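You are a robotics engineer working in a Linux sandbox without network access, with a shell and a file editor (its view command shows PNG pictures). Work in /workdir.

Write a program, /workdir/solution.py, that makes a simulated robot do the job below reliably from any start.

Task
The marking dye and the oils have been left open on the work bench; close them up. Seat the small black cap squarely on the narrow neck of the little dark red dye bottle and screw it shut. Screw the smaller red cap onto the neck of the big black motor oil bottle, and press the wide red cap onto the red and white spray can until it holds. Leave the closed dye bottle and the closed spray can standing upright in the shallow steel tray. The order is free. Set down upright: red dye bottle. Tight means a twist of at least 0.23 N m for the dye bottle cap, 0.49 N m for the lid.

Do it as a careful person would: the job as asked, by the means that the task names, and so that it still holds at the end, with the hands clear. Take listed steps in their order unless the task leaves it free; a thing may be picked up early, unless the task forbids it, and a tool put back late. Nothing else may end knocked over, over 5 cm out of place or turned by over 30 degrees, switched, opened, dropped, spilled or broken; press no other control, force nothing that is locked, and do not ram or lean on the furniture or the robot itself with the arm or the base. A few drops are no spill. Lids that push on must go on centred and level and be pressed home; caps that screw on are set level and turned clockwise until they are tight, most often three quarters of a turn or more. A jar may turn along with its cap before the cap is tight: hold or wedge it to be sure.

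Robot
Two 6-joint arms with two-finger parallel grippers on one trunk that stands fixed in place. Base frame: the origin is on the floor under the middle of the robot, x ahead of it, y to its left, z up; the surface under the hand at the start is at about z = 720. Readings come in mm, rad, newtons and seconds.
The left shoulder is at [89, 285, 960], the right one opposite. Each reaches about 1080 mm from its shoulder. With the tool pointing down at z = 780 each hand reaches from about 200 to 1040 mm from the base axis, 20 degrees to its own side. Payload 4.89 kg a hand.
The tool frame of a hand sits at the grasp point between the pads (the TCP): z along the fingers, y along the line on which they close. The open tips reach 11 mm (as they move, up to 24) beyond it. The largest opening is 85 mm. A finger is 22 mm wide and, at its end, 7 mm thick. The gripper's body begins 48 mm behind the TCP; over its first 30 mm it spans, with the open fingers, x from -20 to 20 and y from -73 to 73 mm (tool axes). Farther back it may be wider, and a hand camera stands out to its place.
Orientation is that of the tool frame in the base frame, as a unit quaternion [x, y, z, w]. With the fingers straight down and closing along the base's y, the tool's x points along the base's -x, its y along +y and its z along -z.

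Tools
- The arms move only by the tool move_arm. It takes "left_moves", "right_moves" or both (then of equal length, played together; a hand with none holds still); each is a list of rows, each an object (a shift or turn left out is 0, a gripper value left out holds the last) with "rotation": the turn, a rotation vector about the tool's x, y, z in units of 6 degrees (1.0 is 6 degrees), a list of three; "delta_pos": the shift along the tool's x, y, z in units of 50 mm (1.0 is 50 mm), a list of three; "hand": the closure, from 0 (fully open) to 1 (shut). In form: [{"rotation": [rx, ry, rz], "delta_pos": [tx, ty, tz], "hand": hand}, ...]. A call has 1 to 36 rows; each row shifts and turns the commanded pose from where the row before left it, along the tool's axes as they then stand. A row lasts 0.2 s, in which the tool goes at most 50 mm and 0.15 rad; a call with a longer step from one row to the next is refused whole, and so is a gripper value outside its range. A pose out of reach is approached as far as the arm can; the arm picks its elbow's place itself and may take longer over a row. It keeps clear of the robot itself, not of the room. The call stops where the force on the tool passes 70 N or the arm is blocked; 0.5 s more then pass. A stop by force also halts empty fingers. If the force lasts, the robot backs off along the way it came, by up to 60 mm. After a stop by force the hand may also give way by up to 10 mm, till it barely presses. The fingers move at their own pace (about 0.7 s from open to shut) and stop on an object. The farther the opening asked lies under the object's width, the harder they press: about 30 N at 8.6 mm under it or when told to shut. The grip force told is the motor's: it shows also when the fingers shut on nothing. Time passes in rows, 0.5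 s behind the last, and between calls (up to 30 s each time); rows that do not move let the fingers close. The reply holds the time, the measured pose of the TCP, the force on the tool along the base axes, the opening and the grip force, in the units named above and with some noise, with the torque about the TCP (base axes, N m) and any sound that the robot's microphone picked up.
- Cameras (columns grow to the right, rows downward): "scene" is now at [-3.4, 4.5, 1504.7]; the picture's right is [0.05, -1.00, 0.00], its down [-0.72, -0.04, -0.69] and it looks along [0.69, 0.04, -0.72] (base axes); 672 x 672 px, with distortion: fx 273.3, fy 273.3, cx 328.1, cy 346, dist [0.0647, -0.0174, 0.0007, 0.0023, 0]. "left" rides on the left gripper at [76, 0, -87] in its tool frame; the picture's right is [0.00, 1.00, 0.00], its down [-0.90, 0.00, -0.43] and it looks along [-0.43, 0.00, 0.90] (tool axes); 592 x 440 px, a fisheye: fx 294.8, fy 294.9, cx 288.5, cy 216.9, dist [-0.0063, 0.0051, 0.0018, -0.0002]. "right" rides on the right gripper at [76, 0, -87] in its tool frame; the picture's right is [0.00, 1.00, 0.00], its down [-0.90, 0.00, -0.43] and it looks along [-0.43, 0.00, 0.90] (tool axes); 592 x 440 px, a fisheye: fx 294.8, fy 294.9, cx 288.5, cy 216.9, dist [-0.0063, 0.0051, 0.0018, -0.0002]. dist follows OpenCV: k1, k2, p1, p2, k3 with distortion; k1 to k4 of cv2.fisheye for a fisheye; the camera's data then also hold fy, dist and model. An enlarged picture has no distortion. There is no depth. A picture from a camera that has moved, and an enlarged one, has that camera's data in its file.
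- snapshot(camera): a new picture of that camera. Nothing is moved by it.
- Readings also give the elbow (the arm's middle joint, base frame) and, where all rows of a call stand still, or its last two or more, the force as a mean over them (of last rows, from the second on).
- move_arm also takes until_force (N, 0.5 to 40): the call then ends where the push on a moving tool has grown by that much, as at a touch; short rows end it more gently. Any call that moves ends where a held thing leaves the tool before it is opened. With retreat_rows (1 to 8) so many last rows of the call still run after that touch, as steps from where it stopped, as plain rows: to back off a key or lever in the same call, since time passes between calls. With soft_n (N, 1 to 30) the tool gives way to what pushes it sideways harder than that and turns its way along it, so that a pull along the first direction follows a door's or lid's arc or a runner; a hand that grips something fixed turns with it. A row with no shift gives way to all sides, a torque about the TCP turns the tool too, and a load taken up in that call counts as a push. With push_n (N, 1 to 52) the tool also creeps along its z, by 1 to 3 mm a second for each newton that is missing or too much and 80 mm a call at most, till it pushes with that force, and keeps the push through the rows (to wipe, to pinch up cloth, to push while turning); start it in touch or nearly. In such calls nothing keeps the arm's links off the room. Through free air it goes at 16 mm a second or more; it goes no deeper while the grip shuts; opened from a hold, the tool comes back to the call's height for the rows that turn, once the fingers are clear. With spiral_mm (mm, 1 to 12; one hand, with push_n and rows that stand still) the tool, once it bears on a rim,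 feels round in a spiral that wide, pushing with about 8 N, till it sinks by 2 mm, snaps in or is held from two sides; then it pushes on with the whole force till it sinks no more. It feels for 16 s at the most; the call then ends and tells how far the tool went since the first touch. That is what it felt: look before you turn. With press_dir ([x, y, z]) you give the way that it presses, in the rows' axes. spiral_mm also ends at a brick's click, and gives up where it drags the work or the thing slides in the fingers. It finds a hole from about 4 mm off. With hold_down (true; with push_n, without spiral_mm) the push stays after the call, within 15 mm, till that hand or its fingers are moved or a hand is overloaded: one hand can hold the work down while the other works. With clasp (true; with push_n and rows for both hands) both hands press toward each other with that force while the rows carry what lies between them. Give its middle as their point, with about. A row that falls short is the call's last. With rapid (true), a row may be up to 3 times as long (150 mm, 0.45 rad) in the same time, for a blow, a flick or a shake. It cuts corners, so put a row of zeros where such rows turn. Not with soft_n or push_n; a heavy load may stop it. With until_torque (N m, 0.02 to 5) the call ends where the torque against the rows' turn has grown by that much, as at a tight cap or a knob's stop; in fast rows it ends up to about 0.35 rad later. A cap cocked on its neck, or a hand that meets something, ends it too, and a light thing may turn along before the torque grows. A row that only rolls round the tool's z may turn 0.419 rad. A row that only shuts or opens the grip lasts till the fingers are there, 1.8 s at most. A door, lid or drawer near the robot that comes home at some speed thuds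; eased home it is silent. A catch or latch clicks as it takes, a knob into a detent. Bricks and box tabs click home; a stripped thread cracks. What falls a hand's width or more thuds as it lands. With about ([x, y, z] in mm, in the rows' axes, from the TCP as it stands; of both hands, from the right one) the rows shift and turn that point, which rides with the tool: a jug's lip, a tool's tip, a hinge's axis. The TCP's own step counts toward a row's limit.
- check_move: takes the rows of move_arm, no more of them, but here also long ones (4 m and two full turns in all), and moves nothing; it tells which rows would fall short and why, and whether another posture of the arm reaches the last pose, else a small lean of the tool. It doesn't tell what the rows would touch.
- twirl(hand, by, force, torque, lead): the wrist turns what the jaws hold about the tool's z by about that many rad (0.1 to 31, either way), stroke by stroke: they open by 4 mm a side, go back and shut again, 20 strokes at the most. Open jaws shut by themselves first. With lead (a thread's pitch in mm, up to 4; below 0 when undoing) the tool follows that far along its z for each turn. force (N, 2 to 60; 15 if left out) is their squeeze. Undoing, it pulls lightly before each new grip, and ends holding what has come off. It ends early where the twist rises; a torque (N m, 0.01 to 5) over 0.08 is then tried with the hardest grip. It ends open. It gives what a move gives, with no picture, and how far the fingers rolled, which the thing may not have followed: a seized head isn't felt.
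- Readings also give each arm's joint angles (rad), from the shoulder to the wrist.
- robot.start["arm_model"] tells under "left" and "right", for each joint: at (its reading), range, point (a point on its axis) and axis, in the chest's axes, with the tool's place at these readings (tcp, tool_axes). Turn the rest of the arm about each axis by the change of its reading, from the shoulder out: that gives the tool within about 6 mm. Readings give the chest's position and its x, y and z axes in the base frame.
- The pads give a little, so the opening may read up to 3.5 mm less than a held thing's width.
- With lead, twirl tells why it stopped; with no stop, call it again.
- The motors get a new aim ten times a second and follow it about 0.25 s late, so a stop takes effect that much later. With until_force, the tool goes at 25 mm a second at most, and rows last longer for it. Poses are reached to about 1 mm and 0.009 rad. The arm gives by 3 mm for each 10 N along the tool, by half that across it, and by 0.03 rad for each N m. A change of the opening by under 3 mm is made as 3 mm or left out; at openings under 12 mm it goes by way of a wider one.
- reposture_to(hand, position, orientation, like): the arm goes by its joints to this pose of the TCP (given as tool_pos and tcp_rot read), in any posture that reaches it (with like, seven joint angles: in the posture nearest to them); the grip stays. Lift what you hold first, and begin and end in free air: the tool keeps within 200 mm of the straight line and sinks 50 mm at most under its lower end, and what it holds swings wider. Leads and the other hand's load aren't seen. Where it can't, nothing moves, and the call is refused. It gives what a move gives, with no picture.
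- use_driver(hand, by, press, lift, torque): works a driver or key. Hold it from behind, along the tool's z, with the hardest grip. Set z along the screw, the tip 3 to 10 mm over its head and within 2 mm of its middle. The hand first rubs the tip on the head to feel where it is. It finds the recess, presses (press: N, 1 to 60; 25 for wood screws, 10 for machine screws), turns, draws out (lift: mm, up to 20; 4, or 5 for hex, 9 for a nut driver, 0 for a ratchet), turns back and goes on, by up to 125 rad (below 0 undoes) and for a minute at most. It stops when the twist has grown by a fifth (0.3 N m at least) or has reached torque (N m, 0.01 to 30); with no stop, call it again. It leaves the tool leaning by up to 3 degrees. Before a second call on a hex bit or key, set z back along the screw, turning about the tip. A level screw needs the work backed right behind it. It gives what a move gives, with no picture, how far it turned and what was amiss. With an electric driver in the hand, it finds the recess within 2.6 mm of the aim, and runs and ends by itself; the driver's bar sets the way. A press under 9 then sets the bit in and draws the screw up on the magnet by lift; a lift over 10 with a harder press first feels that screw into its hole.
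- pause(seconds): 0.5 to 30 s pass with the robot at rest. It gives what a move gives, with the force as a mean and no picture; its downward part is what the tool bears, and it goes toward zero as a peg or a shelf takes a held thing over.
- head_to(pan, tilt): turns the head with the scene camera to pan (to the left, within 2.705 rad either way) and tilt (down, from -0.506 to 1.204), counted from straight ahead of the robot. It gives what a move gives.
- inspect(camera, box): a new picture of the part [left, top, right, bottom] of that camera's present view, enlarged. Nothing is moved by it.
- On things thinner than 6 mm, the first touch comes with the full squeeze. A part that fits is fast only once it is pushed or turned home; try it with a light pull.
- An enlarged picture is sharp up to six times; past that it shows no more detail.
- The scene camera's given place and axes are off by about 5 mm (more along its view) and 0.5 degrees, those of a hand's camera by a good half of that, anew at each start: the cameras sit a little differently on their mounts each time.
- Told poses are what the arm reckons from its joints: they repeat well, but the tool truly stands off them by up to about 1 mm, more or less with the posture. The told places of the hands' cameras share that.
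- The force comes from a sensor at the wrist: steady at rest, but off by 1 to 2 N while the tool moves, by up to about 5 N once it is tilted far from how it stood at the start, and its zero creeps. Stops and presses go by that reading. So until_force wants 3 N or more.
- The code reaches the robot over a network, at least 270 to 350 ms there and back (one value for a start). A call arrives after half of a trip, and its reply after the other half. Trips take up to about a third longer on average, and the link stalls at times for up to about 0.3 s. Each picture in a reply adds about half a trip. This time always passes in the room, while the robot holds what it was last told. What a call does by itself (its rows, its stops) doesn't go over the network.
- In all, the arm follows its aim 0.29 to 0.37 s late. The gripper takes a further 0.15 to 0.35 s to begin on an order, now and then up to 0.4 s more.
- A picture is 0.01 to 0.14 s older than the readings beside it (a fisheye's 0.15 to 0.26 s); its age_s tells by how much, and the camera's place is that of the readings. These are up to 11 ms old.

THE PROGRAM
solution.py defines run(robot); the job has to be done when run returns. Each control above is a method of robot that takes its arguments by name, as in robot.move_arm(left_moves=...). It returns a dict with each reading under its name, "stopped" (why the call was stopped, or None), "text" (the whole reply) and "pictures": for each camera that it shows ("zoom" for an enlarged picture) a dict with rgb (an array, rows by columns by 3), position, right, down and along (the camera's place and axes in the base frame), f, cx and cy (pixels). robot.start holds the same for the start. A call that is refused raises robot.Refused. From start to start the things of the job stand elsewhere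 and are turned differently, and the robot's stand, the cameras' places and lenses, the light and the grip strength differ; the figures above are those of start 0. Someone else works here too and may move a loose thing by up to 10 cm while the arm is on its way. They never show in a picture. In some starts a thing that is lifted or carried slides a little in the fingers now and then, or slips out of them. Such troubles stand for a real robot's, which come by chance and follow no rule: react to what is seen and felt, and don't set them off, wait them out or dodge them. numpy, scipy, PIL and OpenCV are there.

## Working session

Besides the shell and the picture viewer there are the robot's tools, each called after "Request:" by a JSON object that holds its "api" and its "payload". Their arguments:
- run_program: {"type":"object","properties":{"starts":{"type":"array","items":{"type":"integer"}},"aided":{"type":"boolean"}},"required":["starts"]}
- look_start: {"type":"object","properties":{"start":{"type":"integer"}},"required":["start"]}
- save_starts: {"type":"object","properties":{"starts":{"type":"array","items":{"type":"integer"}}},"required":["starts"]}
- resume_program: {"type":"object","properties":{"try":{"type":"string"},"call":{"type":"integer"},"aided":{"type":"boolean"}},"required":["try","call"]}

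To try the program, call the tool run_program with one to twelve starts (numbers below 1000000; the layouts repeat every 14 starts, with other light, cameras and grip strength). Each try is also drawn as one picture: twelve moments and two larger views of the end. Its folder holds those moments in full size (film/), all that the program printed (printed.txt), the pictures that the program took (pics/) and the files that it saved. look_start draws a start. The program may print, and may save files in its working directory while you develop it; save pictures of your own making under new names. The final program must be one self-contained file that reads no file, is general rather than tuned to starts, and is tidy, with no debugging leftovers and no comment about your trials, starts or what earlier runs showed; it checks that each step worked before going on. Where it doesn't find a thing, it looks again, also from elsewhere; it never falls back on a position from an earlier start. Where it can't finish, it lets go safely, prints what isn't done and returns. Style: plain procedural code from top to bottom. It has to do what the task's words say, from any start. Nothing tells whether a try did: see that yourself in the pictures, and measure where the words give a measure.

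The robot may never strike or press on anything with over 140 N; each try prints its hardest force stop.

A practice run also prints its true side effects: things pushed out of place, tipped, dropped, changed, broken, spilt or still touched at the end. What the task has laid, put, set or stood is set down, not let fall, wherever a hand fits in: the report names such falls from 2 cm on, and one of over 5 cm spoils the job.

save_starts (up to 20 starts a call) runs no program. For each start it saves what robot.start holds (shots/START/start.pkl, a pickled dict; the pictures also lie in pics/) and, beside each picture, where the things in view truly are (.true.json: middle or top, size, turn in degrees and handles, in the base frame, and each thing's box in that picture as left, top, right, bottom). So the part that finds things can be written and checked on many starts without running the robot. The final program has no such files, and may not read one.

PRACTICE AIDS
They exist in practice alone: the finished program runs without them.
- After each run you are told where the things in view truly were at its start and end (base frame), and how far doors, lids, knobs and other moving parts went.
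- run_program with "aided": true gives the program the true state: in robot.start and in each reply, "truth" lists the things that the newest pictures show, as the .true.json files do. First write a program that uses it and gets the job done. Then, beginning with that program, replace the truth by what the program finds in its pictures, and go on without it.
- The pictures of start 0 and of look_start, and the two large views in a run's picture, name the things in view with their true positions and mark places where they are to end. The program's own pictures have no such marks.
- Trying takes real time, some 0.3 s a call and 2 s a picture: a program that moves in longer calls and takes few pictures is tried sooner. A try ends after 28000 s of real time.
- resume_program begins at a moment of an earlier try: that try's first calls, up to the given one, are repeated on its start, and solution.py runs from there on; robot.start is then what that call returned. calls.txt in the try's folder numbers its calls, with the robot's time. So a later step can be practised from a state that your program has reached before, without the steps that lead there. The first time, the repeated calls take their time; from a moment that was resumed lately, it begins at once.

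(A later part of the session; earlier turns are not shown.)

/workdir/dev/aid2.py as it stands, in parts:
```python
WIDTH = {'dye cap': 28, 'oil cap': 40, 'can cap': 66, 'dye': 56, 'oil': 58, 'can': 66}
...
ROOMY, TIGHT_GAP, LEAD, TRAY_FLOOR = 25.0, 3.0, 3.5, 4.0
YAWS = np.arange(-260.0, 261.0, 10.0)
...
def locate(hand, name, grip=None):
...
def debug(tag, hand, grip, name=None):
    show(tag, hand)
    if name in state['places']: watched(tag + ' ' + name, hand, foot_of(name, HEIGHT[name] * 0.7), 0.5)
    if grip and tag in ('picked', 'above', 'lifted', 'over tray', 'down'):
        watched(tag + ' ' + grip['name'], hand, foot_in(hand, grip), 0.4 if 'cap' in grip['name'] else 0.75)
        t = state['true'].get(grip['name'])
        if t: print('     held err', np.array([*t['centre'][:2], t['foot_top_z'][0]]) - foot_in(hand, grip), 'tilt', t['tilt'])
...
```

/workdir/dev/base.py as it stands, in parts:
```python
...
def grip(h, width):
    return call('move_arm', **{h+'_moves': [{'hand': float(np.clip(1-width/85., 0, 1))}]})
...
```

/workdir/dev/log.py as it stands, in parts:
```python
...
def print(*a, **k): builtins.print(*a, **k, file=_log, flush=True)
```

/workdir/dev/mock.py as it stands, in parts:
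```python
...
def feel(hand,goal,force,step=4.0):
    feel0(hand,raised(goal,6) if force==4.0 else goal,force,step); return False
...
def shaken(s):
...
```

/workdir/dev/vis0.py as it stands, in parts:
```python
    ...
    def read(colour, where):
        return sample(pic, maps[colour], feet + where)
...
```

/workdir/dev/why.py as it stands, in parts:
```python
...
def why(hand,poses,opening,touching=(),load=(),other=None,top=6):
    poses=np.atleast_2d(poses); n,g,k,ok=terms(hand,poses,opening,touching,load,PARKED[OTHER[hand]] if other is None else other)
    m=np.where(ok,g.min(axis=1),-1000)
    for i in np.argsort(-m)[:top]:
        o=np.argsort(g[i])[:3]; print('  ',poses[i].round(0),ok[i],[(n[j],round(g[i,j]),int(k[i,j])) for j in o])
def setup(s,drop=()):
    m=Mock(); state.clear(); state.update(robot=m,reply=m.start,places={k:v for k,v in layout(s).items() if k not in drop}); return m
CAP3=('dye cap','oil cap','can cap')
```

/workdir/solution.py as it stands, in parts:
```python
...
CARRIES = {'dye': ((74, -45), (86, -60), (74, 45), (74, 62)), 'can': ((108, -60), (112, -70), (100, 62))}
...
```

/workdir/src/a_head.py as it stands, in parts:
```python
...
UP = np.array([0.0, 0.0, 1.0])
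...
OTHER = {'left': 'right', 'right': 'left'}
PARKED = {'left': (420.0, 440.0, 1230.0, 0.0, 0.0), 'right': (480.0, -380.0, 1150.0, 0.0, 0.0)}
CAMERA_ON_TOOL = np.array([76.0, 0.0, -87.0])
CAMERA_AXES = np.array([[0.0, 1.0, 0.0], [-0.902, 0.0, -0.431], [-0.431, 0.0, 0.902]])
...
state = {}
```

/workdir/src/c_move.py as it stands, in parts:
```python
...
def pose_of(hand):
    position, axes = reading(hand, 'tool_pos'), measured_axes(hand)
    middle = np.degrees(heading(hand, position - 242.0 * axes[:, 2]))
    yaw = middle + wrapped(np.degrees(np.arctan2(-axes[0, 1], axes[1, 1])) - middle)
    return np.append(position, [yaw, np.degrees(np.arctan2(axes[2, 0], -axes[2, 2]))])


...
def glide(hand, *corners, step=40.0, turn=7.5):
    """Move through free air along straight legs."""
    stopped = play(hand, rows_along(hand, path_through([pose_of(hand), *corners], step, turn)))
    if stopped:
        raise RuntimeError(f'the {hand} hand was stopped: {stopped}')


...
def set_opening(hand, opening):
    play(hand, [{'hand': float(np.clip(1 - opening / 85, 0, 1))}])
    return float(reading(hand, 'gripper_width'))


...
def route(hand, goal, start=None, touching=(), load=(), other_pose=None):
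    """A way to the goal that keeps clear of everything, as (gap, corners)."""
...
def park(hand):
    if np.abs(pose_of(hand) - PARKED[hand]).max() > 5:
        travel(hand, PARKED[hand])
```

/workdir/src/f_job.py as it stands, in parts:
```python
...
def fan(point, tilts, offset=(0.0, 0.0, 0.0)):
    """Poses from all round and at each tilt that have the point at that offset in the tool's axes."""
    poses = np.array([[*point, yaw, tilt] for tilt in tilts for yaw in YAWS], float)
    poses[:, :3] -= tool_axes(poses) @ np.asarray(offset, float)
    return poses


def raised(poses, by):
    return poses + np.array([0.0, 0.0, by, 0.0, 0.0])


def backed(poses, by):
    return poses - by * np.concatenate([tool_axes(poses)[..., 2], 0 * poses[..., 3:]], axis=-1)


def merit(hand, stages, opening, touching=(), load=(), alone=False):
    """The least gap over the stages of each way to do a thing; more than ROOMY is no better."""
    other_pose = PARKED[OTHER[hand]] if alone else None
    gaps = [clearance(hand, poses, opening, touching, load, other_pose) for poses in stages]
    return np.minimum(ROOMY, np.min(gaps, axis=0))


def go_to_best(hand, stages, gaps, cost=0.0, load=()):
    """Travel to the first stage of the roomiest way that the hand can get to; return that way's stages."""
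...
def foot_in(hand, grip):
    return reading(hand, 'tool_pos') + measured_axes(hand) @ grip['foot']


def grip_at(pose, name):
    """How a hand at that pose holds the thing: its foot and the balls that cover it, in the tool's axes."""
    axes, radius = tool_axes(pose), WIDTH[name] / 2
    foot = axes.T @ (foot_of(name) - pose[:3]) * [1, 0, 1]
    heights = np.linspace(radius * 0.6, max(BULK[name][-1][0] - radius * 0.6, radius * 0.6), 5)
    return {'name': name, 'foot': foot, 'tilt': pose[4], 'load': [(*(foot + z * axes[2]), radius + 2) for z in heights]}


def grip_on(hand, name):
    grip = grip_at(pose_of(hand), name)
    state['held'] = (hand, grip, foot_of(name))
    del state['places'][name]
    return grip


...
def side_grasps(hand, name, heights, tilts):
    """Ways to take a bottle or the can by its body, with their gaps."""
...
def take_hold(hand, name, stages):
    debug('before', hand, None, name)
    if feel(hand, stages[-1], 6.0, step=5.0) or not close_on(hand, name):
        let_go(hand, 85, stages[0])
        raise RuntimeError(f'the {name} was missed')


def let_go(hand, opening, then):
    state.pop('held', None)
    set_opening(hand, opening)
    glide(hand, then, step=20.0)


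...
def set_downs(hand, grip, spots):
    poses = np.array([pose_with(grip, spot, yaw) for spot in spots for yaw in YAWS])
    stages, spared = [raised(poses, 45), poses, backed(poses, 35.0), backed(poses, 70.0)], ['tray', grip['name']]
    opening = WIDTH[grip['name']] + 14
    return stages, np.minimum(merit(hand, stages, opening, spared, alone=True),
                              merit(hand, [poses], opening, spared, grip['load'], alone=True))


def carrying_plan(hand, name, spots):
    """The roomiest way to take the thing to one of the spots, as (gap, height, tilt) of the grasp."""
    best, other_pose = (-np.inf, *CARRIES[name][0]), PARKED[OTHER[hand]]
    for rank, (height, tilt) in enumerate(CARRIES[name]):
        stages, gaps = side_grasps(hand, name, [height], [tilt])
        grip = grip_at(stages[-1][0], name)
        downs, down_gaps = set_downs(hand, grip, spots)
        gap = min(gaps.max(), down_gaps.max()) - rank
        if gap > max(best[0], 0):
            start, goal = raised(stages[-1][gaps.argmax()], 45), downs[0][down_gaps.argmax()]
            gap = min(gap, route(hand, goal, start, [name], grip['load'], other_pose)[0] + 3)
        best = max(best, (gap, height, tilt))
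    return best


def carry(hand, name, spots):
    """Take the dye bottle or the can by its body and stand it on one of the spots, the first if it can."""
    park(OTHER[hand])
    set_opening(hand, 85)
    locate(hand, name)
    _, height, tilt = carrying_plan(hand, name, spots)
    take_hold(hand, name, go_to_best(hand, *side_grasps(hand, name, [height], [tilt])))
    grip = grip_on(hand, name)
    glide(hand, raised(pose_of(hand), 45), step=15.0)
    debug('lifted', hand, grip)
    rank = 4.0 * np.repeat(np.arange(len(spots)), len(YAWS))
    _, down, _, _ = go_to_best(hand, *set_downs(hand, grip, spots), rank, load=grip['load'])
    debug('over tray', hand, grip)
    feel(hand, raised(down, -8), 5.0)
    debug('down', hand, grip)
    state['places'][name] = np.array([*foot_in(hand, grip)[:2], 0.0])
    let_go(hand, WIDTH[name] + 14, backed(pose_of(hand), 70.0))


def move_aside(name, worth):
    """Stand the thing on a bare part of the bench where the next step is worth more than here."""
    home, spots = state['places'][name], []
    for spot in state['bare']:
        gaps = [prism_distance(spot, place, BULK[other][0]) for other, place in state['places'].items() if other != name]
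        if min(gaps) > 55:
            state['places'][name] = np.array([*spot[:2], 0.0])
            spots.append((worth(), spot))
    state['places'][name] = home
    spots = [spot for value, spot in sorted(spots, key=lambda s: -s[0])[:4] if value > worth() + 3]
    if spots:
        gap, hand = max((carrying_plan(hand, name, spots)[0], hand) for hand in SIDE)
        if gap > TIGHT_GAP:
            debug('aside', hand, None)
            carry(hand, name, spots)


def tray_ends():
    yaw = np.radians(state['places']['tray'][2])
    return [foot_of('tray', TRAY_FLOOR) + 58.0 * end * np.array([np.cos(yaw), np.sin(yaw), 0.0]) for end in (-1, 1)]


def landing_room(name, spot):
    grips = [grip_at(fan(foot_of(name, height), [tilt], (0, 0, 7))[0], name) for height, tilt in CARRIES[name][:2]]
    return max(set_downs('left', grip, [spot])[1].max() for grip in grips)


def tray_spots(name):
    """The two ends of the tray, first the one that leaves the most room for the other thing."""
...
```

```bash
cd /workdir; cat dev/log.py dev/aid.py dev/aid2.py dev/mock.py dev/why.py
```

```text
import builtins
_log = open('log.txt', 'w')
def print(*a, **k): builtins.print(*a, **k, file=_log, flush=True)
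import pickle
np.set_printoptions(precision=2, suppress=True, linewidth=200)
def key_of(t):
    if t['name'] == 'lid': return 'can cap' if max(t['size']) > 60 else 'oil cap'
    return {'dye bottle cap':'dye cap','marking dye bottle':'dye','motor oil bottle':'oil','steel parts tray':'tray','penetrating oil can':'can'}.get(t['name'])
def learn(r, held=()):
    for t in r.get('truth') or []:
        k = key_of(t)
        if k and 'centre' in t:
            state.setdefault('true', {})[k] = t
            if k not in held and t['foot_top_z'][0] < 730: state['places'][k] = np.array([*t['centre'][:2], t['yaw']], float)
def look(camera, point, half):
    lens = state['robot'].start['pictures'][camera] if 'lens' not in state else state['lens'][camera]
    if camera == 'scene':
        position, axes = state['scene']
    else:
        position = reading(camera, 'tool_pos') + measured_axes(camera) @ CAMERA_ON_TOOL
        axes = CAMERA_AXES @ measured_axes(camera).T
    ray = axes @ (np.asarray(point, float) - position)
    off = np.hypot(ray[0], ray[1]) + 1e-9
    spread = np.arctan2(off, ray[2]) if lens['model'] == 'fisheye' else off / ray[2]
    half = min(half * lens['f'], min(lens['rgb'].shape[:2]) / 2)
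    u, v = np.clip([lens['cx'], lens['cy']] + lens['f'] * spread * ray[:2] / off, half, np.array(lens['rgb'].shape[1::-1]) - half)
    r = call('inspect', camera=camera, box=[int(u - half), int(v - half), int(u + half), int(v + half)])
    pic = dict(r['pictures']['zoom']); learn(r)
    pic['true'] = dict(state.get('true', {}))
    if camera != 'scene': pic['tool'] = (reading(camera, 'tool_pos'), measured_axes(camera))
    return pic
STD = {'stopped','text','time_s','chest position','chest axes','head pan, tilt','truth','pictures'}
def show(tag, h, r=None):
    r = r or state['reply']
    ex = {k: v for k, v in r.items() if k not in STD and not k.startswith(('left_', 'right_')) and 'joints allow' not in k and k!='arm_model'}
    print(tag, 't', r['time_s'], pose_of(h), 'F', r[h+'_ft_force'], 'T', r[h+'_torque'], 'w', r[h+'_gripper_width'], 'g', r[h+'_grip_force'], 'stop:', (r['stopped'] or '')[:60], {k:v for k,v in ex.items() if not k.startswith('stopped')})
def tr(*names):
    for n in names:
        t = state['true'].get(n); print('   true', n, t and (t['centre'], t['yaw'], t['tilt'], t['foot_top_z']))
def begin(robot):
    state.update(robot=robot, reply=robot.start, places={})
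    learn(robot.start)
    park('right'); park('left')
    call('head_to', pan=0.0, tilt=0.95)
    r = call('snapshot', camera='scene'); p = r['pictures']['scene']; learn(r)
    state['scene'] = (p['position'], np.array([p['right'], p['down'], p['along']]))
    look('scene', (300, 0, 720), 0.35)
WIDTH = {'dye cap': 28, 'oil cap': 40, 'can cap': 66, 'dye': 56, 'oil': 58, 'can': 66}
HEIGHT = {'dye cap': 14, 'oil cap': 22, 'can cap': 46, 'dye': 139, 'oil': 223, 'can': 162}
TIP_HEIGHT = {'dye cap': 1.0, 'oil cap': 3.0, 'can cap': 25.0}
SEATED = {'dye': 132.0, 'oil': 207.5, 'can': 131.0}
TIGHT = {'dye': 0.23, 'oil': 0.49}
HOLDS = {'dye': ((70, 88), (-70, 70, 80, 90)), 'oil': ((90, 120, 145), (-80, -65, -50, 50, 65, 80))}
CARRIES = {'dye': ((74, -45), (86, -60), (74, 45), (74, 62)), 'can': ((108, -60), (112, -70), (100, 62))}
ROOMY, TIGHT_GAP, LEAD, TRAY_FLOOR = 25.0, 3.0, 3.5, 4.0
YAWS = np.arange(-260.0, 261.0, 10.0)
PICS = []
def keep(label, pic):
    if pic: PICS.append((label, pic))
    return pic
def watched(label, camera, point, half):
    old = dict(state['places'])
    pic = keep(label, look(camera, point, half))
    if 'held' in state: state['places'].pop(state['held'][1]['name'], None)
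    for n in old:
        if np.linalg.norm(old[n][:2] - state['places'][n][:2]) > 6: print('MOVED', n, old[n], state['places'][n], 'seen at', label, state['reply']['time_s'], state['true'][n]['tilt'])
    return pic
def locate(hand, name, grip=None):
    load = grip['load'] if grip else ()
    for i in range(3):
        top = foot_of(name, HEIGHT[name])
        poses = np.vstack([fan(top + h * UP, [grip['tilt'] if grip else 0], CAMERA_ON_TOOL) for h in (170, 250, 340)])
        gaps = merit(hand, [poses], float(reading(hand, 'gripper_width')), (), load)
        go_to_best(hand, [poses], gaps, 0.05 * poses[:, 2], load=load)
        watched('nadir ' + name, hand, top, 0.32)
        watched('wide ' + name, hand, top, 0.8)
        if np.linalg.norm(top[:2] - state['places'][name][:2]) < 10: break
def find_tray():
    set_opening('left', 85)
    top = foot_of('tray', 22)
    poses = np.vstack([fan(top + h * UP, [0, -15, -30], CAMERA_ON_TOOL + [0, 0, 0]) for h in (300,)])
    go_to_best('left', [poses], merit('left', [poses], 85.0), 0.2 * np.abs(poses[:, 4]))
    watched('tray', 'left', top, 0.6)
def debug(tag, hand, grip, name=None):
    show(tag, hand)
    if name in state['places']: watched(tag + ' ' + name, hand, foot_of(name, HEIGHT[name] * 0.7), 0.5)
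    if grip and tag in ('picked', 'above', 'lifted', 'over tray', 'down'):
        watched(tag + ' ' + grip['name'], hand, foot_in(hand, grip), 0.4 if 'cap' in grip['name'] else 0.75)
        t = state['true'].get(grip['name'])
        if t: print('     held err', np.array([*t['centre'][:2], t['foot_top_z'][0]]) - foot_in(hand, grip), 'tilt', t['tilt'])
def survey():
    watched('zone', 'scene', (430, -20, 760), 0.58); watched('far', 'scene', (850, 180, 720), 0.25)
def calibrate(hand):
    for yaw, tilt, h in ((-120, 0, 170), (0, 0, 170), (120, 0, 170), (90, 20, 190), (-90, -20, 190), (-90, 0, 280), (90, 0, 280)):
        top = foot_of('oil', HEIGHT['oil'])
        poses = fan(top + h * UP, [tilt], CAMERA_ON_TOOL)
        try: go_to_best(hand, [poses], merit(hand, [poses], 85.0), 0.5 * np.abs(poses[:, 3] - yaw))
        except RuntimeError as e: print('no view', yaw, tilt, h); continue
        watched('cal ' + hand, hand, top, 0.3)
        if h == 170: watched('calwide ' + hand, hand, top, 0.8)
    park(hand)
begin0 = begin
def begin(robot):
    begin0(robot); survey()
    if CAL: calibrate('left'); calibrate('right')
    for x, y in ((260, -100), (330, 80), (400, -50)):
        if all(n in state['places'] for n in WIDTH): break
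        travel('right', (x + 60, y, 1030, 20, 0)); watched('scan', 'right', (x, y, 720), 0.6)
    print(state['places'])
def finish():
    survey(); tr('dye', 'can', 'oil', 'oil cap', 'dye cap', 'can cap', 'tray')
    pickle.dump(PICS, open('p.pkl', 'wb'))
CAL = True
# kinematic stand-in: runs the job's planning without the simulator
import sys, json, time, traceback
src=''.join(open(f).read() for f in ('src/a_head.py','src/b_arm.py','src/c_move.py','dev/aid.py','dev/aid2.py','src/f_job.py'))
exec(src)
CAPS={0:(471,150),1:(230,145),3:(225,100),4:(294,100),5:(328,150),7:(368,150),8:(246,150),9:(309,100),10:(314,50),12:(330,196)}
try: CAPS.update({int(k):v for k,v in json.load(open('dev/caps.json')).items()})
except FileNotFoundError: pass
def layout(s):
    P={}
    for t in json.load(open(f'shots/{s}/pics/000_scene.true.json'))['things']:
        k=key_of(t)
        if k: P[k]=np.array([*t['centre'][:2],t['yaw']],float)
    x,y=CAPS[s%14]
    P.update({'dye cap':np.array([x,y,0.]),'oil cap':np.array([x-30,y-100,0.]),'can cap':np.array([x-20,y-240,0.])})
    return P
class Mock:
    class Refused(Exception): pass
    def __init__(s):
        s.p={h:np.array(PARKED[h][:3]) for h in SIDE}; s.R={h:tool_axes(np.array(PARKED[h])) for h in SIDE}; s.w={h:85. for h in SIDE}; s.t=0; s.start=s.reply()
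    def reply(s):
        r={'stopped':None,'text':'','time_s':s.t}
        for h in SIDE: r.update({h+'_tool_pos':s.p[h].copy(),h+'_tcp_rot':Rotation.from_matrix(s.R[h]).as_quat(),h+'_gripper_width':s.w[h],h+'_ft_force':[0,0,0],h+'_torque':[0,0,0],h+'_grip_force':0})
        return r
    def move_arm(s,**k):
        for h in SIDE:
            for row in k.get(h+'_moves',[]):
                d=50*np.array(row.get('delta_pos',[0,0,0.])); w=6*np.array(row.get('rotation',[0,0,0.]))
                assert np.linalg.norm(d)<=50 and np.linalg.norm(w)<=8.6,(d,w)
                s.p[h]=s.p[h]+s.R[h]@d; s.R[h]=s.R[h]@Rotation.from_rotvec(w,degrees=True).as_matrix(); s.t+=0.2
                if 'hand' in row: s.w[h]=85*(1-row['hand'])
        s.t+=1
        return s.reply()
    def check_move(s,**k): return {'text':''}
    def pause(s,seconds): s.t+=seconds; return s.reply()
LOG=[]
def finish(): pass
def survey(): pass
def recover(): raise IndexError('gave up')
def debug(tag,hand,grip,name=None):
    if tag.startswith('plan'): LOG.append(' '.join(tag.split()[1:3])+'/'+tag.split(']')[1].split()[0]); state['turn']=0
    if tag=='aside': LOG.append('aside')
    if tag in('picked','lifted'): LOG.append('%s%.0f'%(hand[0],grip['tilt']))
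def look(*a): pass
def begin(robot): pass
def close_on(hand,name): set_opening(hand,WIDTH[name]); return True
feel0=feel
def feel(hand,goal,force,step=4.0):
    feel0(hand,raised(goal,6) if force==4.0 else goal,force,step); return False
roll0=roll
def roll(hand,by,pace,**o):
    by=min(by,max(1,270-state['turn'])); state['turn']+=by; return roll0(hand,by,pace)
def twist_on(hand): return 9.0*(state['turn']>265)
def attempt(P):
    m=Mock(); state.clear(); state.update(robot=m,reply=m.start,places={k:v.copy() for k,v in P.items()}); LOG.clear(); t=time.time()
    try: run(m); res='ok'
    except (RuntimeError,IndexError) as e: res='FAIL %s in %s'%(e,[f.name for f in traceback.extract_tb(e.__traceback__)][2:])
    return '%s %s sim %.0f cpu %.0f'%(res,LOG,m.t,time.time()-t)
def shaken(s):
    P=layout(s%14)
    if s<14: return P,''
    rng=np.random.default_rng(s); n=rng.choice(['dye','can','dye cap','oil cap','can cap','dye','can','oil']); x0=P['oil cap'][0]
    for i in range(200):
        a=rng.uniform(0,6.28); q=P[n]+[*(rng.uniform(40,100)*np.array([np.cos(a),np.sin(a)])),0]
        r=BULK[n][0][1]
        if q[0]<max(x0-20,200) or q[0]>max(P[k][0] for k in('dye','can','oil'))+30 or q[1]>330: continue
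        if all(prism_distance(np.array([*q[:2],720.]),P[k],BULK[k][0])>r+25 for k in P if k!=n): P[n]=q; return P,'%s->%s'%(n,q[:2].round())
    return P,'same'
if __name__=='__main__':
    for s in (range(*map(int,sys.argv[1].split(':'))) if ':' in sys.argv[1] else map(int,sys.argv[1:])):
        P,note=shaken(s); print(s,note,attempt(P),flush=True)
exec(open('dev/mock.py').read().split("if __name__")[0])
import inspect
code=src[src.index('def clearance('):src.index('# ---------------------------------------------------------------- moving')]
code=code.replace('def clearance(','def terms(').replace("    return np.where(in_reach, np.concatenate(gaps, axis=1).min(axis=1), -1000.0)","""    names=['floor','wall','shelf','tools','plate','own','shoulder']+[n for n in state['places'] if n not in touching for _ in BULK[n]]+['other']
    return names, np.array([g.min(axis=1) for g in gaps]).T, np.array([g.argmin(axis=1) for g in gaps]).T, in_reach""")
exec(code)
def why(hand,poses,opening,touching=(),load=(),other=None,top=6):
    poses=np.atleast_2d(poses); n,g,k,ok=terms(hand,poses,opening,touching,load,PARKED[OTHER[hand]] if other is None else other)
    m=np.where(ok,g.min(axis=1),-1000)
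    for i in np.argsort(-m)[:top]:
        o=np.argsort(g[i])[:3]; print('  ',poses[i].round(0),ok[i],[(n[j],round(g[i,j]),int(k[i,j])) for j in o])
def setup(s,drop=()):
    m=Mock(); state.clear(); state.update(robot=m,reply=m.start,places={k:v for k,v in layout(s).items() if k not in drop}); return m
CAP3=('dye cap','oil cap','can cap')
```

```bash
cd /workdir; cat dev/vis0.py dev/t1.py dev/sh.py dev/mont.py dev/lg.sh
```

```text
import cv2
import numpy as np
from scipy import ndimage

BENCH = 720.0
UP = np.array([0.0, 0.0, 1.0])
# level sections (height, half length, half width, corner radius)
def rounds(*rings):
    return [(z, r, r, r) for z, r in rings]
SHAPES = {
    'dye cap': rounds((0, 14), (13, 14), (14, 13)),
    'oil cap': rounds((0, 20), (20.5, 20), (22, 18.5)),
    'can cap': rounds((0, 33), (43, 33), (46, 30)),
    'dye': rounds((0, 26), (3, 28), (99, 28), (112, 23), (125, 12)),
    'can': rounds((0, 33), (125, 33), (138, 26), (146, 16)),
    'oil': [(0, 55, 26, 12), (5, 58.5, 29, 14), (160, 58.5, 29, 14), (180, 48, 26, 16), (200, 17, 17, 17)],
    'tray': [(0, 108, 68, 6), (22, 110, 70, 6)],
}
def unit(v):
    return v / np.maximum(np.linalg.norm(v, axis=-1, keepdims=True), 1e-9)

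def project(pic, points):
    d = points - pic['position']
    depth = np.maximum(d @ pic['along'], 1.0)
    return pic['cx'] + pic['f'] * (d @ pic['right']) / depth, pic['cy'] + pic['f'] * (d @ pic['down']) / depth

def sample(pic, image, points):
    u, v = project(pic, points)
    flat = [c.reshape(-1, c.shape[-1]).astype(np.float32) for c in (u, v)]
    return cv2.remap(image, *flat, cv2.INTER_LINEAR, borderValue=np.nan).reshape(u.shape)

def ramp(x, low, high):
    return np.clip((x - low) / (high - low), 0, 1).astype(np.float32)

def colour_maps(rgb):
    image = cv2.GaussianBlur(rgb.astype(np.float32), (0, 0), 1.0)
    pixels = image[::6, ::6].reshape(-1, 3)
    order = np.argsort(pixels.min(axis=1))
    bench = np.median(pixels[order[int(0.7 * len(order)):int(0.95 * len(order))]], axis=0)
    r, g, b = np.moveaxis(image / bench, 2, 0)
    light = (r + g + b) / 3
    tint = (r - g) / (r + g + 0.1)
    red = ramp(r - g, 0.22, 0.4) * ramp(b / (g + 0.02), 0.7, 0.85).clip(ramp(tint, 0.3, 0.4), 1)
    maroon = ramp(tint, 0.04, 0.12) * ramp(r, 0.8, 0.6) * (1 - red)
    return {'light': light.astype(np.float32), 'red': red, 'maroon': maroon,
            'black': ramp(light, 0.62, 0.3) * ramp(tint, 0.14, 0.06),
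            'steel': np.maximum(ramp((b - r) / (b + r + 0.1), 0.0, 0.045), ramp(light, 0.6, 0.4))}

def section(z, a, b, r, yaw=0.0, count=32):
    t = (np.arange(count) + 0.5) * 2 * np.pi / count
    x = np.sign(np.cos(t)) * (a - r) + r * np.cos(t)
    y = np.sign(np.sin(t)) * (b - r) + r * np.sin(t)
    c, s = np.cos(np.radians(yaw)), np.sin(np.radians(yaw))
    return np.stack([c * x - s * y, s * x + c * y, np.full(count, BENCH + z)], axis=1)

def outline(pic, shape, place, count=48):
    foot = np.array([place[0], place[1], 0.0])
    corners = np.vstack([section(*s, place[2]) for s in shape])
    rays = corners + foot - pic['position']
    view = unit(rays.mean(axis=0))
    across = unit(np.cross(view, pic['down']))
    axes = np.stack([across, np.cross(view, across)])
    flat = (rays @ axes.T) / (rays @ view)[:, None]
    loop = cv2.convexHull((1000 * flat).astype(np.float32), returnPoints=False)[:, 0]
    loop = np.append(loop, loop[0])
    steps = np.diff(flat[loop], axis=0)
    run = np.append(0, np.cumsum(np.linalg.norm(steps, axis=1)))
    at = (np.arange(count) + 0.5) * run[-1] / count
    points = np.stack([np.interp(at, run, corners[loop, k]) for k in range(3)], axis=1)
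    along = unit(steps[np.searchsorted(run, at) - 1])
    return points, np.stack([along[:, 1], -along[:, 0]], axis=1) @ axes

COLOURS = {'dye cap': 'black', 'oil cap': 'red', 'can cap': 'red', 'dye': 'maroon', 'oil': 'black', 'tray': 'steel'}

def likeness(pic, name, place, shifts, gap):
    maps = pic['maps']
    points, out = outline(pic, SHAPES[name], place)
    feet = np.c_[shifts + place[:2], np.zeros(len(shifts))][:, None]
    def read(colour, where):
        return sample(pic, maps[colour], feet + where)
    def mean(values):
        return np.nan_to_num(values).mean(axis=1)
    inner, outer = points - gap * out, points + gap * out
    core = (points[::3] + points.mean(axis=0)) / 2
    if name == 'can':
        facing = unit((pic['position'] - feet[0, 0]) * [1, 1, 0])
        band = section(5, 32, 32, 32)
        band = band[band @ facing > 12]
        edge = ramp(np.abs(read('light', inner) - read('light', outer)), 0.03, 0.25)
        dome = section(135, 24, 24, 24, count=12)
        below = band + 12 * facing - 5 * UP
        return (mean(read('red', band) - read('red', below)) + mean(edge) + mean(read('steel', dome))) / 3 - mean(read('red', dome))
    colour = COLOURS[name]
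    score = mean(read(colour, inner) - read(colour, outer))
    if name == 'oil':
        return score
    return 0.7 * score + 0.3 * mean(read(colour, core)) * np.sign(score)

def grid(reach, step):
    line = np.arange(-reach, reach + step / 2, step)
    return np.stack(np.meshgrid(line, line), axis=-1).reshape(-1, 2)

def best_shift(pic, name, place, reach, step, turns):
    shifts = grid(reach, step)
    found = []
    for turn in turns:
        scores = likeness(pic, name, place + [0, 0, turn], shifts, max(step, 2.0))
        k = np.argmax(scores)
        found.append((scores[k], place + np.append(shifts[k], turn)))
    return max(found, key=lambda f: f[0])

def search(pic, name, zone, top=1):
    step = 4 if 'cap' in name else 6
    oblong = name in ('oil', 'tray')
    turns = range(0, 180, 12) if oblong else [0]
    seeds = [best_shift(pic, name, np.array([x, y, 0.0]), 48, step, turns)
             for x in np.arange(zone[0] + 48, zone[1] + 48, 96) for y in np.arange(zone[2] + 48, zone[3] + 48, 96)]
    seeds.sort(key=lambda s: -s[0])
    found = []
    for _, place in seeds[:6]:
        for reach, step, turn in ((9, 3, 4), (3, 1, 1.5)):
            score, place = best_shift(pic, name, place, reach, step, turn * np.arange(-2, 3) if oblong else [0])
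        found.append((score, place))
    found.sort(key=lambda s: -s[0])
    return found
import pickle, json, sys, time
exec(open('dev/base.py').read()); rawproject=project
exec(open('dev/vis0.py').read())
def fake(pic,P,half,n=672):
    u,v=rawproject(pic,np.array(P,float))[0]
    f=pic['f']*n/(2*half)
    d=np.array(P)-pic['position']; a,b=d@pic['right']/(d@pic['along']),d@pic['down']/(d@pic['along'])
    z={k:pic[k] for k in ('position','right','down','along')}; z.update(f=f,cx=n/2-f*a,cy=n/2-f*b)
    U,V=np.meshgrid(np.arange(n),np.arange(n))
    Q=z['position']+500*(z['along']+((U-z['cx'])/f)[...,None]*z['right']+((V-z['cy'])/f)[...,None]*z['down'])
    uv=rawproject(pic,Q.reshape(-1,3)).reshape(n,n,2).astype(np.float32)
    z['rgb']=cv2.remap(pic['rgb'],uv[...,0],uv[...,1],cv2.INTER_CUBIC); z['maps']=colour_maps(z['rgb']); return z
N={'dye':'marking dye bottle','oil':'motor oil bottle','can':'penetrating oil can','tray':'steel parts tray'}
for s in range(int(sys.argv[1]),int(sys.argv[2])):
    d=pickle.load(open(f'shots/{s}/start.pkl','rb')); pic=d['pictures']['scene']
    th={t['name']:t for t in json.load(open(f'shots/{s}/pics/000_scene.true.json'))['things']}
    z=fake(pic,[430,-20,760],pic['f']*0.58); zt=fake(pic,[850,180,720],pic['f']*0.25)
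    o='%2d'%s; t0=time.time()
    for n in SHAPES:
        F=search(zt,n,(620,1050,0,380)) if n=='tray' else search(z,n,(150,680,-480,400))
        sc,p=F[0]; sec=max([f[0] for f in F if np.linalg.norm(f[1][:2]-p[:2])>30]+[0])
        if n in N:
            t=th[N[n]]; e=p[:2]-t['centre'][:2]
            o+=' |%s %.2f/%.2f e%4.0f%4.0f'%(n,sc,sec,*e)+(' %3.0f'%((p[2]-t['yaw']+90)%180-90) if n in('oil','tray') else '')
        else: o+=' |%.2f/%.2f %3.0f %4.0f'%(sc,sec,*p[:2])
    print(o,'%.1fs'%(time.time()-t0))
import pickle, sys, numpy as np, cv2
def load(s): return pickle.load(open(f'runs/013_start{s}/p.pkl','rb'))
def tile(imgs, cols, size, out):
    ims=[cv2.resize(i,(size,size),interpolation=cv2.INTER_AREA) for i in imgs]
    while len(ims)%cols: ims.append(np.zeros_like(ims[0]))
    m=np.vstack([np.hstack(ims[i:i+cols]) for i in range(0,len(ims),cols)])
    cv2.imwrite(out,m[...,::-1])
import sys, cv2, numpy as np
# usage: mont.py out cols size gamma files...
out,cols,size,g=sys.argv[1],int(sys.argv[2]),int(sys.argv[3]),float(sys.argv[4])
ims=[]
for f in sys.argv[5:]:
    im=cv2.imread(f); h,w=im.shape[:2]; s=size/max(h,w)
    im=cv2.resize(im,(int(w*s),int(h*s)),interpolation=cv2.INTER_AREA)
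    im=(255*(im/255.)**g).astype(np.uint8)
    c=np.zeros((size,size,3),np.uint8); c[:im.shape[0],:im.shape[1]]=im
    cv2.putText(c,'/'.join(f.split('/')[-3:]).replace('pics/','').replace('.png','')[-28:],(4,14),0,0.45,(0,255,255),1); ims.append(c)
while len(ims)%cols: ims.append(np.zeros_like(ims[0]))
cv2.imwrite(out,np.vstack([np.hstack(ims[i:i+cols]) for i in range(0,len(ims),cols)]))
sed 's/stopped in row/row/; s/(\(right\|left\) hand): the force on the tool change//; s/stop:  {}//; s/  */ /g' "$@" | cut -c1-175
```

View /workdir/start0/pics/000_scene.png

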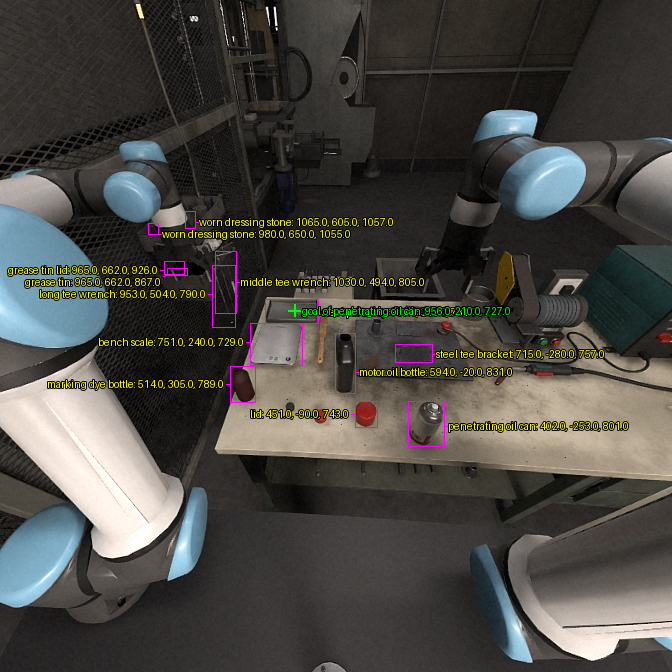

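```bash
cd /workdir; python - <<'E'
s=open('dev/aid2.py').read()
s=s.replace("""    poses = np.vstack([fan(top + h * UP, [0, -15, -30], CAMERA_ON_TOOL + [0, 0, 0]) for h in (300,)])
    go_to_best('left', [poses], merit('left', [poses], 85.0), 0.2 * np.abs(poses[:, 4]))""","""    poses = fan(top, [15, 0, -15], CAMERA_ON_TOOL + 330 * CAMERA_AXES[2])
    go_to_best('left', [poses], merit('left', [poses], 85.0), -0.2 * poses[:, 4])""")
open('dev/aid2.py','w').write(s)
E
export OMP_NUM_THREADS=1; (python dev/mock.py 11 25 20 > /tmp/m1 &  python dev/mock.py 39 53 27 > /tmp/m2; wait); cat /tmp/m1 /tmp/m2
```

```text
11  ok ['r-0', 'r-7', 'l0', 'l-60', '28 left/100', 'l-60', '32 left/280'] sim 309 cpu 10
25 can cap->[333. -60.] ok ['r0', 'r7', 'l0', 'l-60', '28 left/100', 'l-60', '32 left/280'] sim 303 cpu 10
TROUBLE stand_in_tray can the left hand has no room
20 oil->[361.  77.] FAIL gave up in ['recover'] ['r0', 'l0', 'l-0', 'l-70'] sim 136 cpu 9
39 oil->[462.  76.] ok ['r-0', 'l0', 'l-14', 'l-60', 'aside', 'l-45', '28 left/100', 'l45', '32 left/280'] sim 350 cpu 18
53 can->[ 376. -257.] ok ['r-7', 'r-7', 'l0', 'l-60', '28 left/100', 'l-60', '32 left/280'] sim 306 cpu 10
TROUBLE stand_in_tray can the left hand has no room
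27 dye->[301. 270.] FAIL gave up in ['recover'] ['r-0', 'l0', 'l-22', 'l-70'] sim 144 cpu 9
```

```bash
cd /workdir; cat > /tmp/w.py <<'E'
exec(open('dev/why.py').read())
for s in (20,27):
    P,note=shaken(s)
    m=setup(s%14,CAP3); state['places'].update({k:v for k,v in P.items() if k not in CAP3}); print(state['places'])
    spots=tray_spots('can'); print(spots, [landing_room('can',e) for e in tray_ends()])
    for height,tilt in CARRIES['can']:
        stages,gaps=side_grasps('left','can',[height],[tilt]); grip=grip_at(stages[-1][0],'can')
        downs,dg=set_downs('left',grip,spots); print(height,tilt,gaps.max(),dg.max(), stages[-1][gaps.argmax()], downs[0][dg.argmax()])
        start, goal = raised(stages[-1][gaps.argmax()], 45), downs[0][dg.argmax()]
        print(route('left', goal, start, ['can'], grip['load'], PARKED['right']))
        why('left',start,66,['can'],grip['load']); why('left',goal,66,['can'],grip['load'])
    print(carrying_plan('left','can',spots))
E
python /tmp/w.py
```

```text
{'dye': array([268., 288., -84.]), 'tray': array([827., 184., -86.]), 'oil': array([361.37,  76.98,  64.  ]), 'can': array([ 380., -105.,  109.])}
[array([822.95, 241.86, 724.  ])] [np.float64(25.0), np.float64(25.0)]
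108 -60 25.0 25.0 [ 385.7  -102.93  831.5  -160.    -60.  ] [816.98 242.91 880.5  -10.   -60.  ]
(np.float64(11.2285714285714), [array([816.98, 242.91, 880.5 , -10.  , -60.  ])])
   [ 386. -103.  876. -160.  -60.] True [('oil', 59, 16), ('oil', 69, 20), ('oil', 89, 24)]
   [817. 243. 880. -10. -60.] True [('tray', 12, 85), ('tools', 59, 27), ('plate', 96, 81)]
112 -70 25.0 25.0 [ 385.7  -101.71  834.39 -150.    -70.  ] [816.48 243.   883.39 -10.   -70.  ]
(np.float64(11.228571428571513), [array([816.48, 243.  , 883.39, -10.  , -70.  ])])
   [ 386. -102.  879. -150.  -70.] True [('oil', 50, 22), ('oil', 58, 24), ('oil', 76, 24)]
   [816. 243. 883. -10. -70.] True [('tray', 12, 85), ('tools', 58, 27), ('plate', 96, 81)]
100 62 25.0 25.0 [ 385.81 -107.11  823.29  -20.     62.  ] [ 817.15  239.74  872.29 -160.     62.  ]
(-inf, None)
   [ 386. -107.  868.  -20.   62.] True [('oil', 84, 3), ('plate', 96, 81), ('oil', 97, 3)]
   [ 817.  240.  872. -160.   62.] True [('tray', 12, 85), ('own', 66, 49), ('tools', 78, 71)]
(np.float64(14.228571428571513), 112, -70)
{'dye': array([301.11, 270.32,  -9.  ]), 'tray': array([900., 184., -86.]), 'oil': array([409.,  84., 102.]), 'can': array([ 466., -104.,  -46.])}
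[array([895.95, 241.86, 724.  ])] [np.float64(25.0), np.float64(25.0)]
108 -60 25.0 25.0 [ 471.7  -101.93  831.5  -160.    -60.  ] [889.98 242.91 880.5  -10.   -60.  ]
(np.float64(11.2285714285714), [array([889.98, 242.91, 880.5 , -10.  , -60.  ])])
   [ 472. -102.  876. -160.  -60.] True [('oil', 73, 16), ('oil', 87, 16), ('plate', 96, 81)]
   [890. 243. 880. -10. -60.] True [('tray', 12, 85), ('tools', 35, 71), ('shelf', 35, 71)]
112 -70 25.0 25.0 [ 472.18 -101.75  834.39 -160.    -70.  ] [889.48 243.   883.39 -10.   -70.  ]
(np.float64(11.228571428571513), [array([889.48, 243.  , 883.39, -10.  , -70.  ])])
   [ 472. -102.  879. -160.  -70.] True [('oil', 74, 16), ('oil', 88, 16), ('plate', 96, 81)]
   [889. 243. 883. -10. -70.] True [('tray', 12, 85), ('tools', 38, 71), ('shelf', 38, 71)]
100 62 25.0 25.0 [ 472.09 -102.93  823.29   10.     62.  ] [ 890.6   238.77  872.29 -150.     62.  ]
(-inf, None)
   [ 472. -103.  868.   10.   62.] True [('oil', 82, 19), ('oil', 96, 19), ('plate', 96, 81)]
   [ 891.  239.  872. -150.   62.] True [('tray', 12, 85), ('tools', 46, 72), ('own', 57, 49)]
(np.float64(14.228571428571513), 112, -70)
```

```bash
cd /workdir; python - <<'E'
s=open('src/f_job.py').read()
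old=s[s.index("def carrying_plan("):s.index("def move_aside(")]
new='''def carrying_plan(hand, name, spots):
    """The roomiest way to take the thing to one of the spots, as (gap, height, tilt, yaw) of the grasp."""
    best, other_pose = (-np.inf, *CARRIES[name][0], 0.0), PARKED[OTHER[hand]]
    for rank, (height, tilt) in enumerate(CARRIES[name]):
        stages, gaps = side_grasps(hand, name, [height], [tilt])
        grip = grip_at(stages[-1][0], name)
        downs, down_gaps = set_downs(hand, grip, spots)
        pairs = np.minimum.outer(gaps, down_gaps) - 0.01 * np.abs(np.subtract.outer(stages[0][:, 3], downs[0][:, 3]))
        take, put = np.unravel_index(pairs.argmax(), pairs.shape)
        gap = pairs[take, put]
        if gap - rank > max(best[0], 0):
            start = raised(stages[-1][take], LIFT)
            gap = min(gap, route(hand, downs[0][put], start, [name], grip['load'], other_pose)[0] + 3)
        best = max(best, (gap - rank, height, tilt, stages[0][take, 3]))
    return best


def carry(hand, name, spots):
    """Take the dye bottle or the can by its body and stand it on one of the spots, the first if it can."""
    park(OTHER[hand])
    set_opening(hand, 85)
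    locate(hand, name)
    _, height, tilt, yaw = carrying_plan(hand, name, spots)
    stages, gaps = side_grasps(hand, name, [height], [tilt])
    take_hold(hand, name, go_to_best(hand, stages, gaps, 0.1 * np.abs(stages[0][:, 3] - yaw)))
    grip = grip_on(hand, name)
    glide(hand, raised(pose_of(hand), LIFT), step=15.0)
    debug('lifted', hand, grip)
    rank = 4.0 * np.repeat(np.arange(len(spots)), len(YAWS))
    _, down, _, _ = go_to_best(hand, *set_downs(hand, grip, spots), rank, load=grip['load'])
    debug('over tray', hand, grip)
    glide(hand, raised(down, 35), step=20.0)
    feel(hand, raised(down, -8), 5.0)
    debug('down', hand, grip)
    state['places'][name] = np.array([*foot_in(hand, grip)[:2], 0.0])
    let_go(hand, WIDTH[name] + 14, backed(pose_of(hand), 70.0))


'''
s=s.replace(old,new).replace("stages, spared = [raised(poses, 45), poses,","stages, spared = [raised(poses, LIFT), poses,")
open('src/f_job.py','w').write(s)
s=open('dev/aid2.py').read()
s=s.replace("ROOMY, TIGHT_GAP, LEAD, TRAY_FLOOR = 25.0, 3.0, 3.5, 4.0","ROOMY, TIGHT_GAP, LEAD, TRAY_FLOOR, LIFT = 25.0, 3.0, 3.5, 4.0, 85.0")
open('dev/aid2.py','w').write(s)
E
export OMP_NUM_THREADS=1; (python dev/mock.py 0:56:2 > /tmp/m1 &  python dev/mock.py 1:56:2 > /tmp/m2; wait); cat /tmp/m1 /tmp/m2 | grep -c ' ok '; cat /tmp/m1 /tmp/m2 | grep -v ' ok '
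```

```text
56
```

```bash
cd /workdir; cat > dev/mk_aided.sh <<'E'
cat src/a_head.py src/b_arm.py src/c_move.py dev/log.py dev/aid.py dev/aid2.py src/f_job.py > solution.py
E
sh dev/mk_aided.sh; python -c "import solution"; rm -f log.txt
```

```text
(no output)
```

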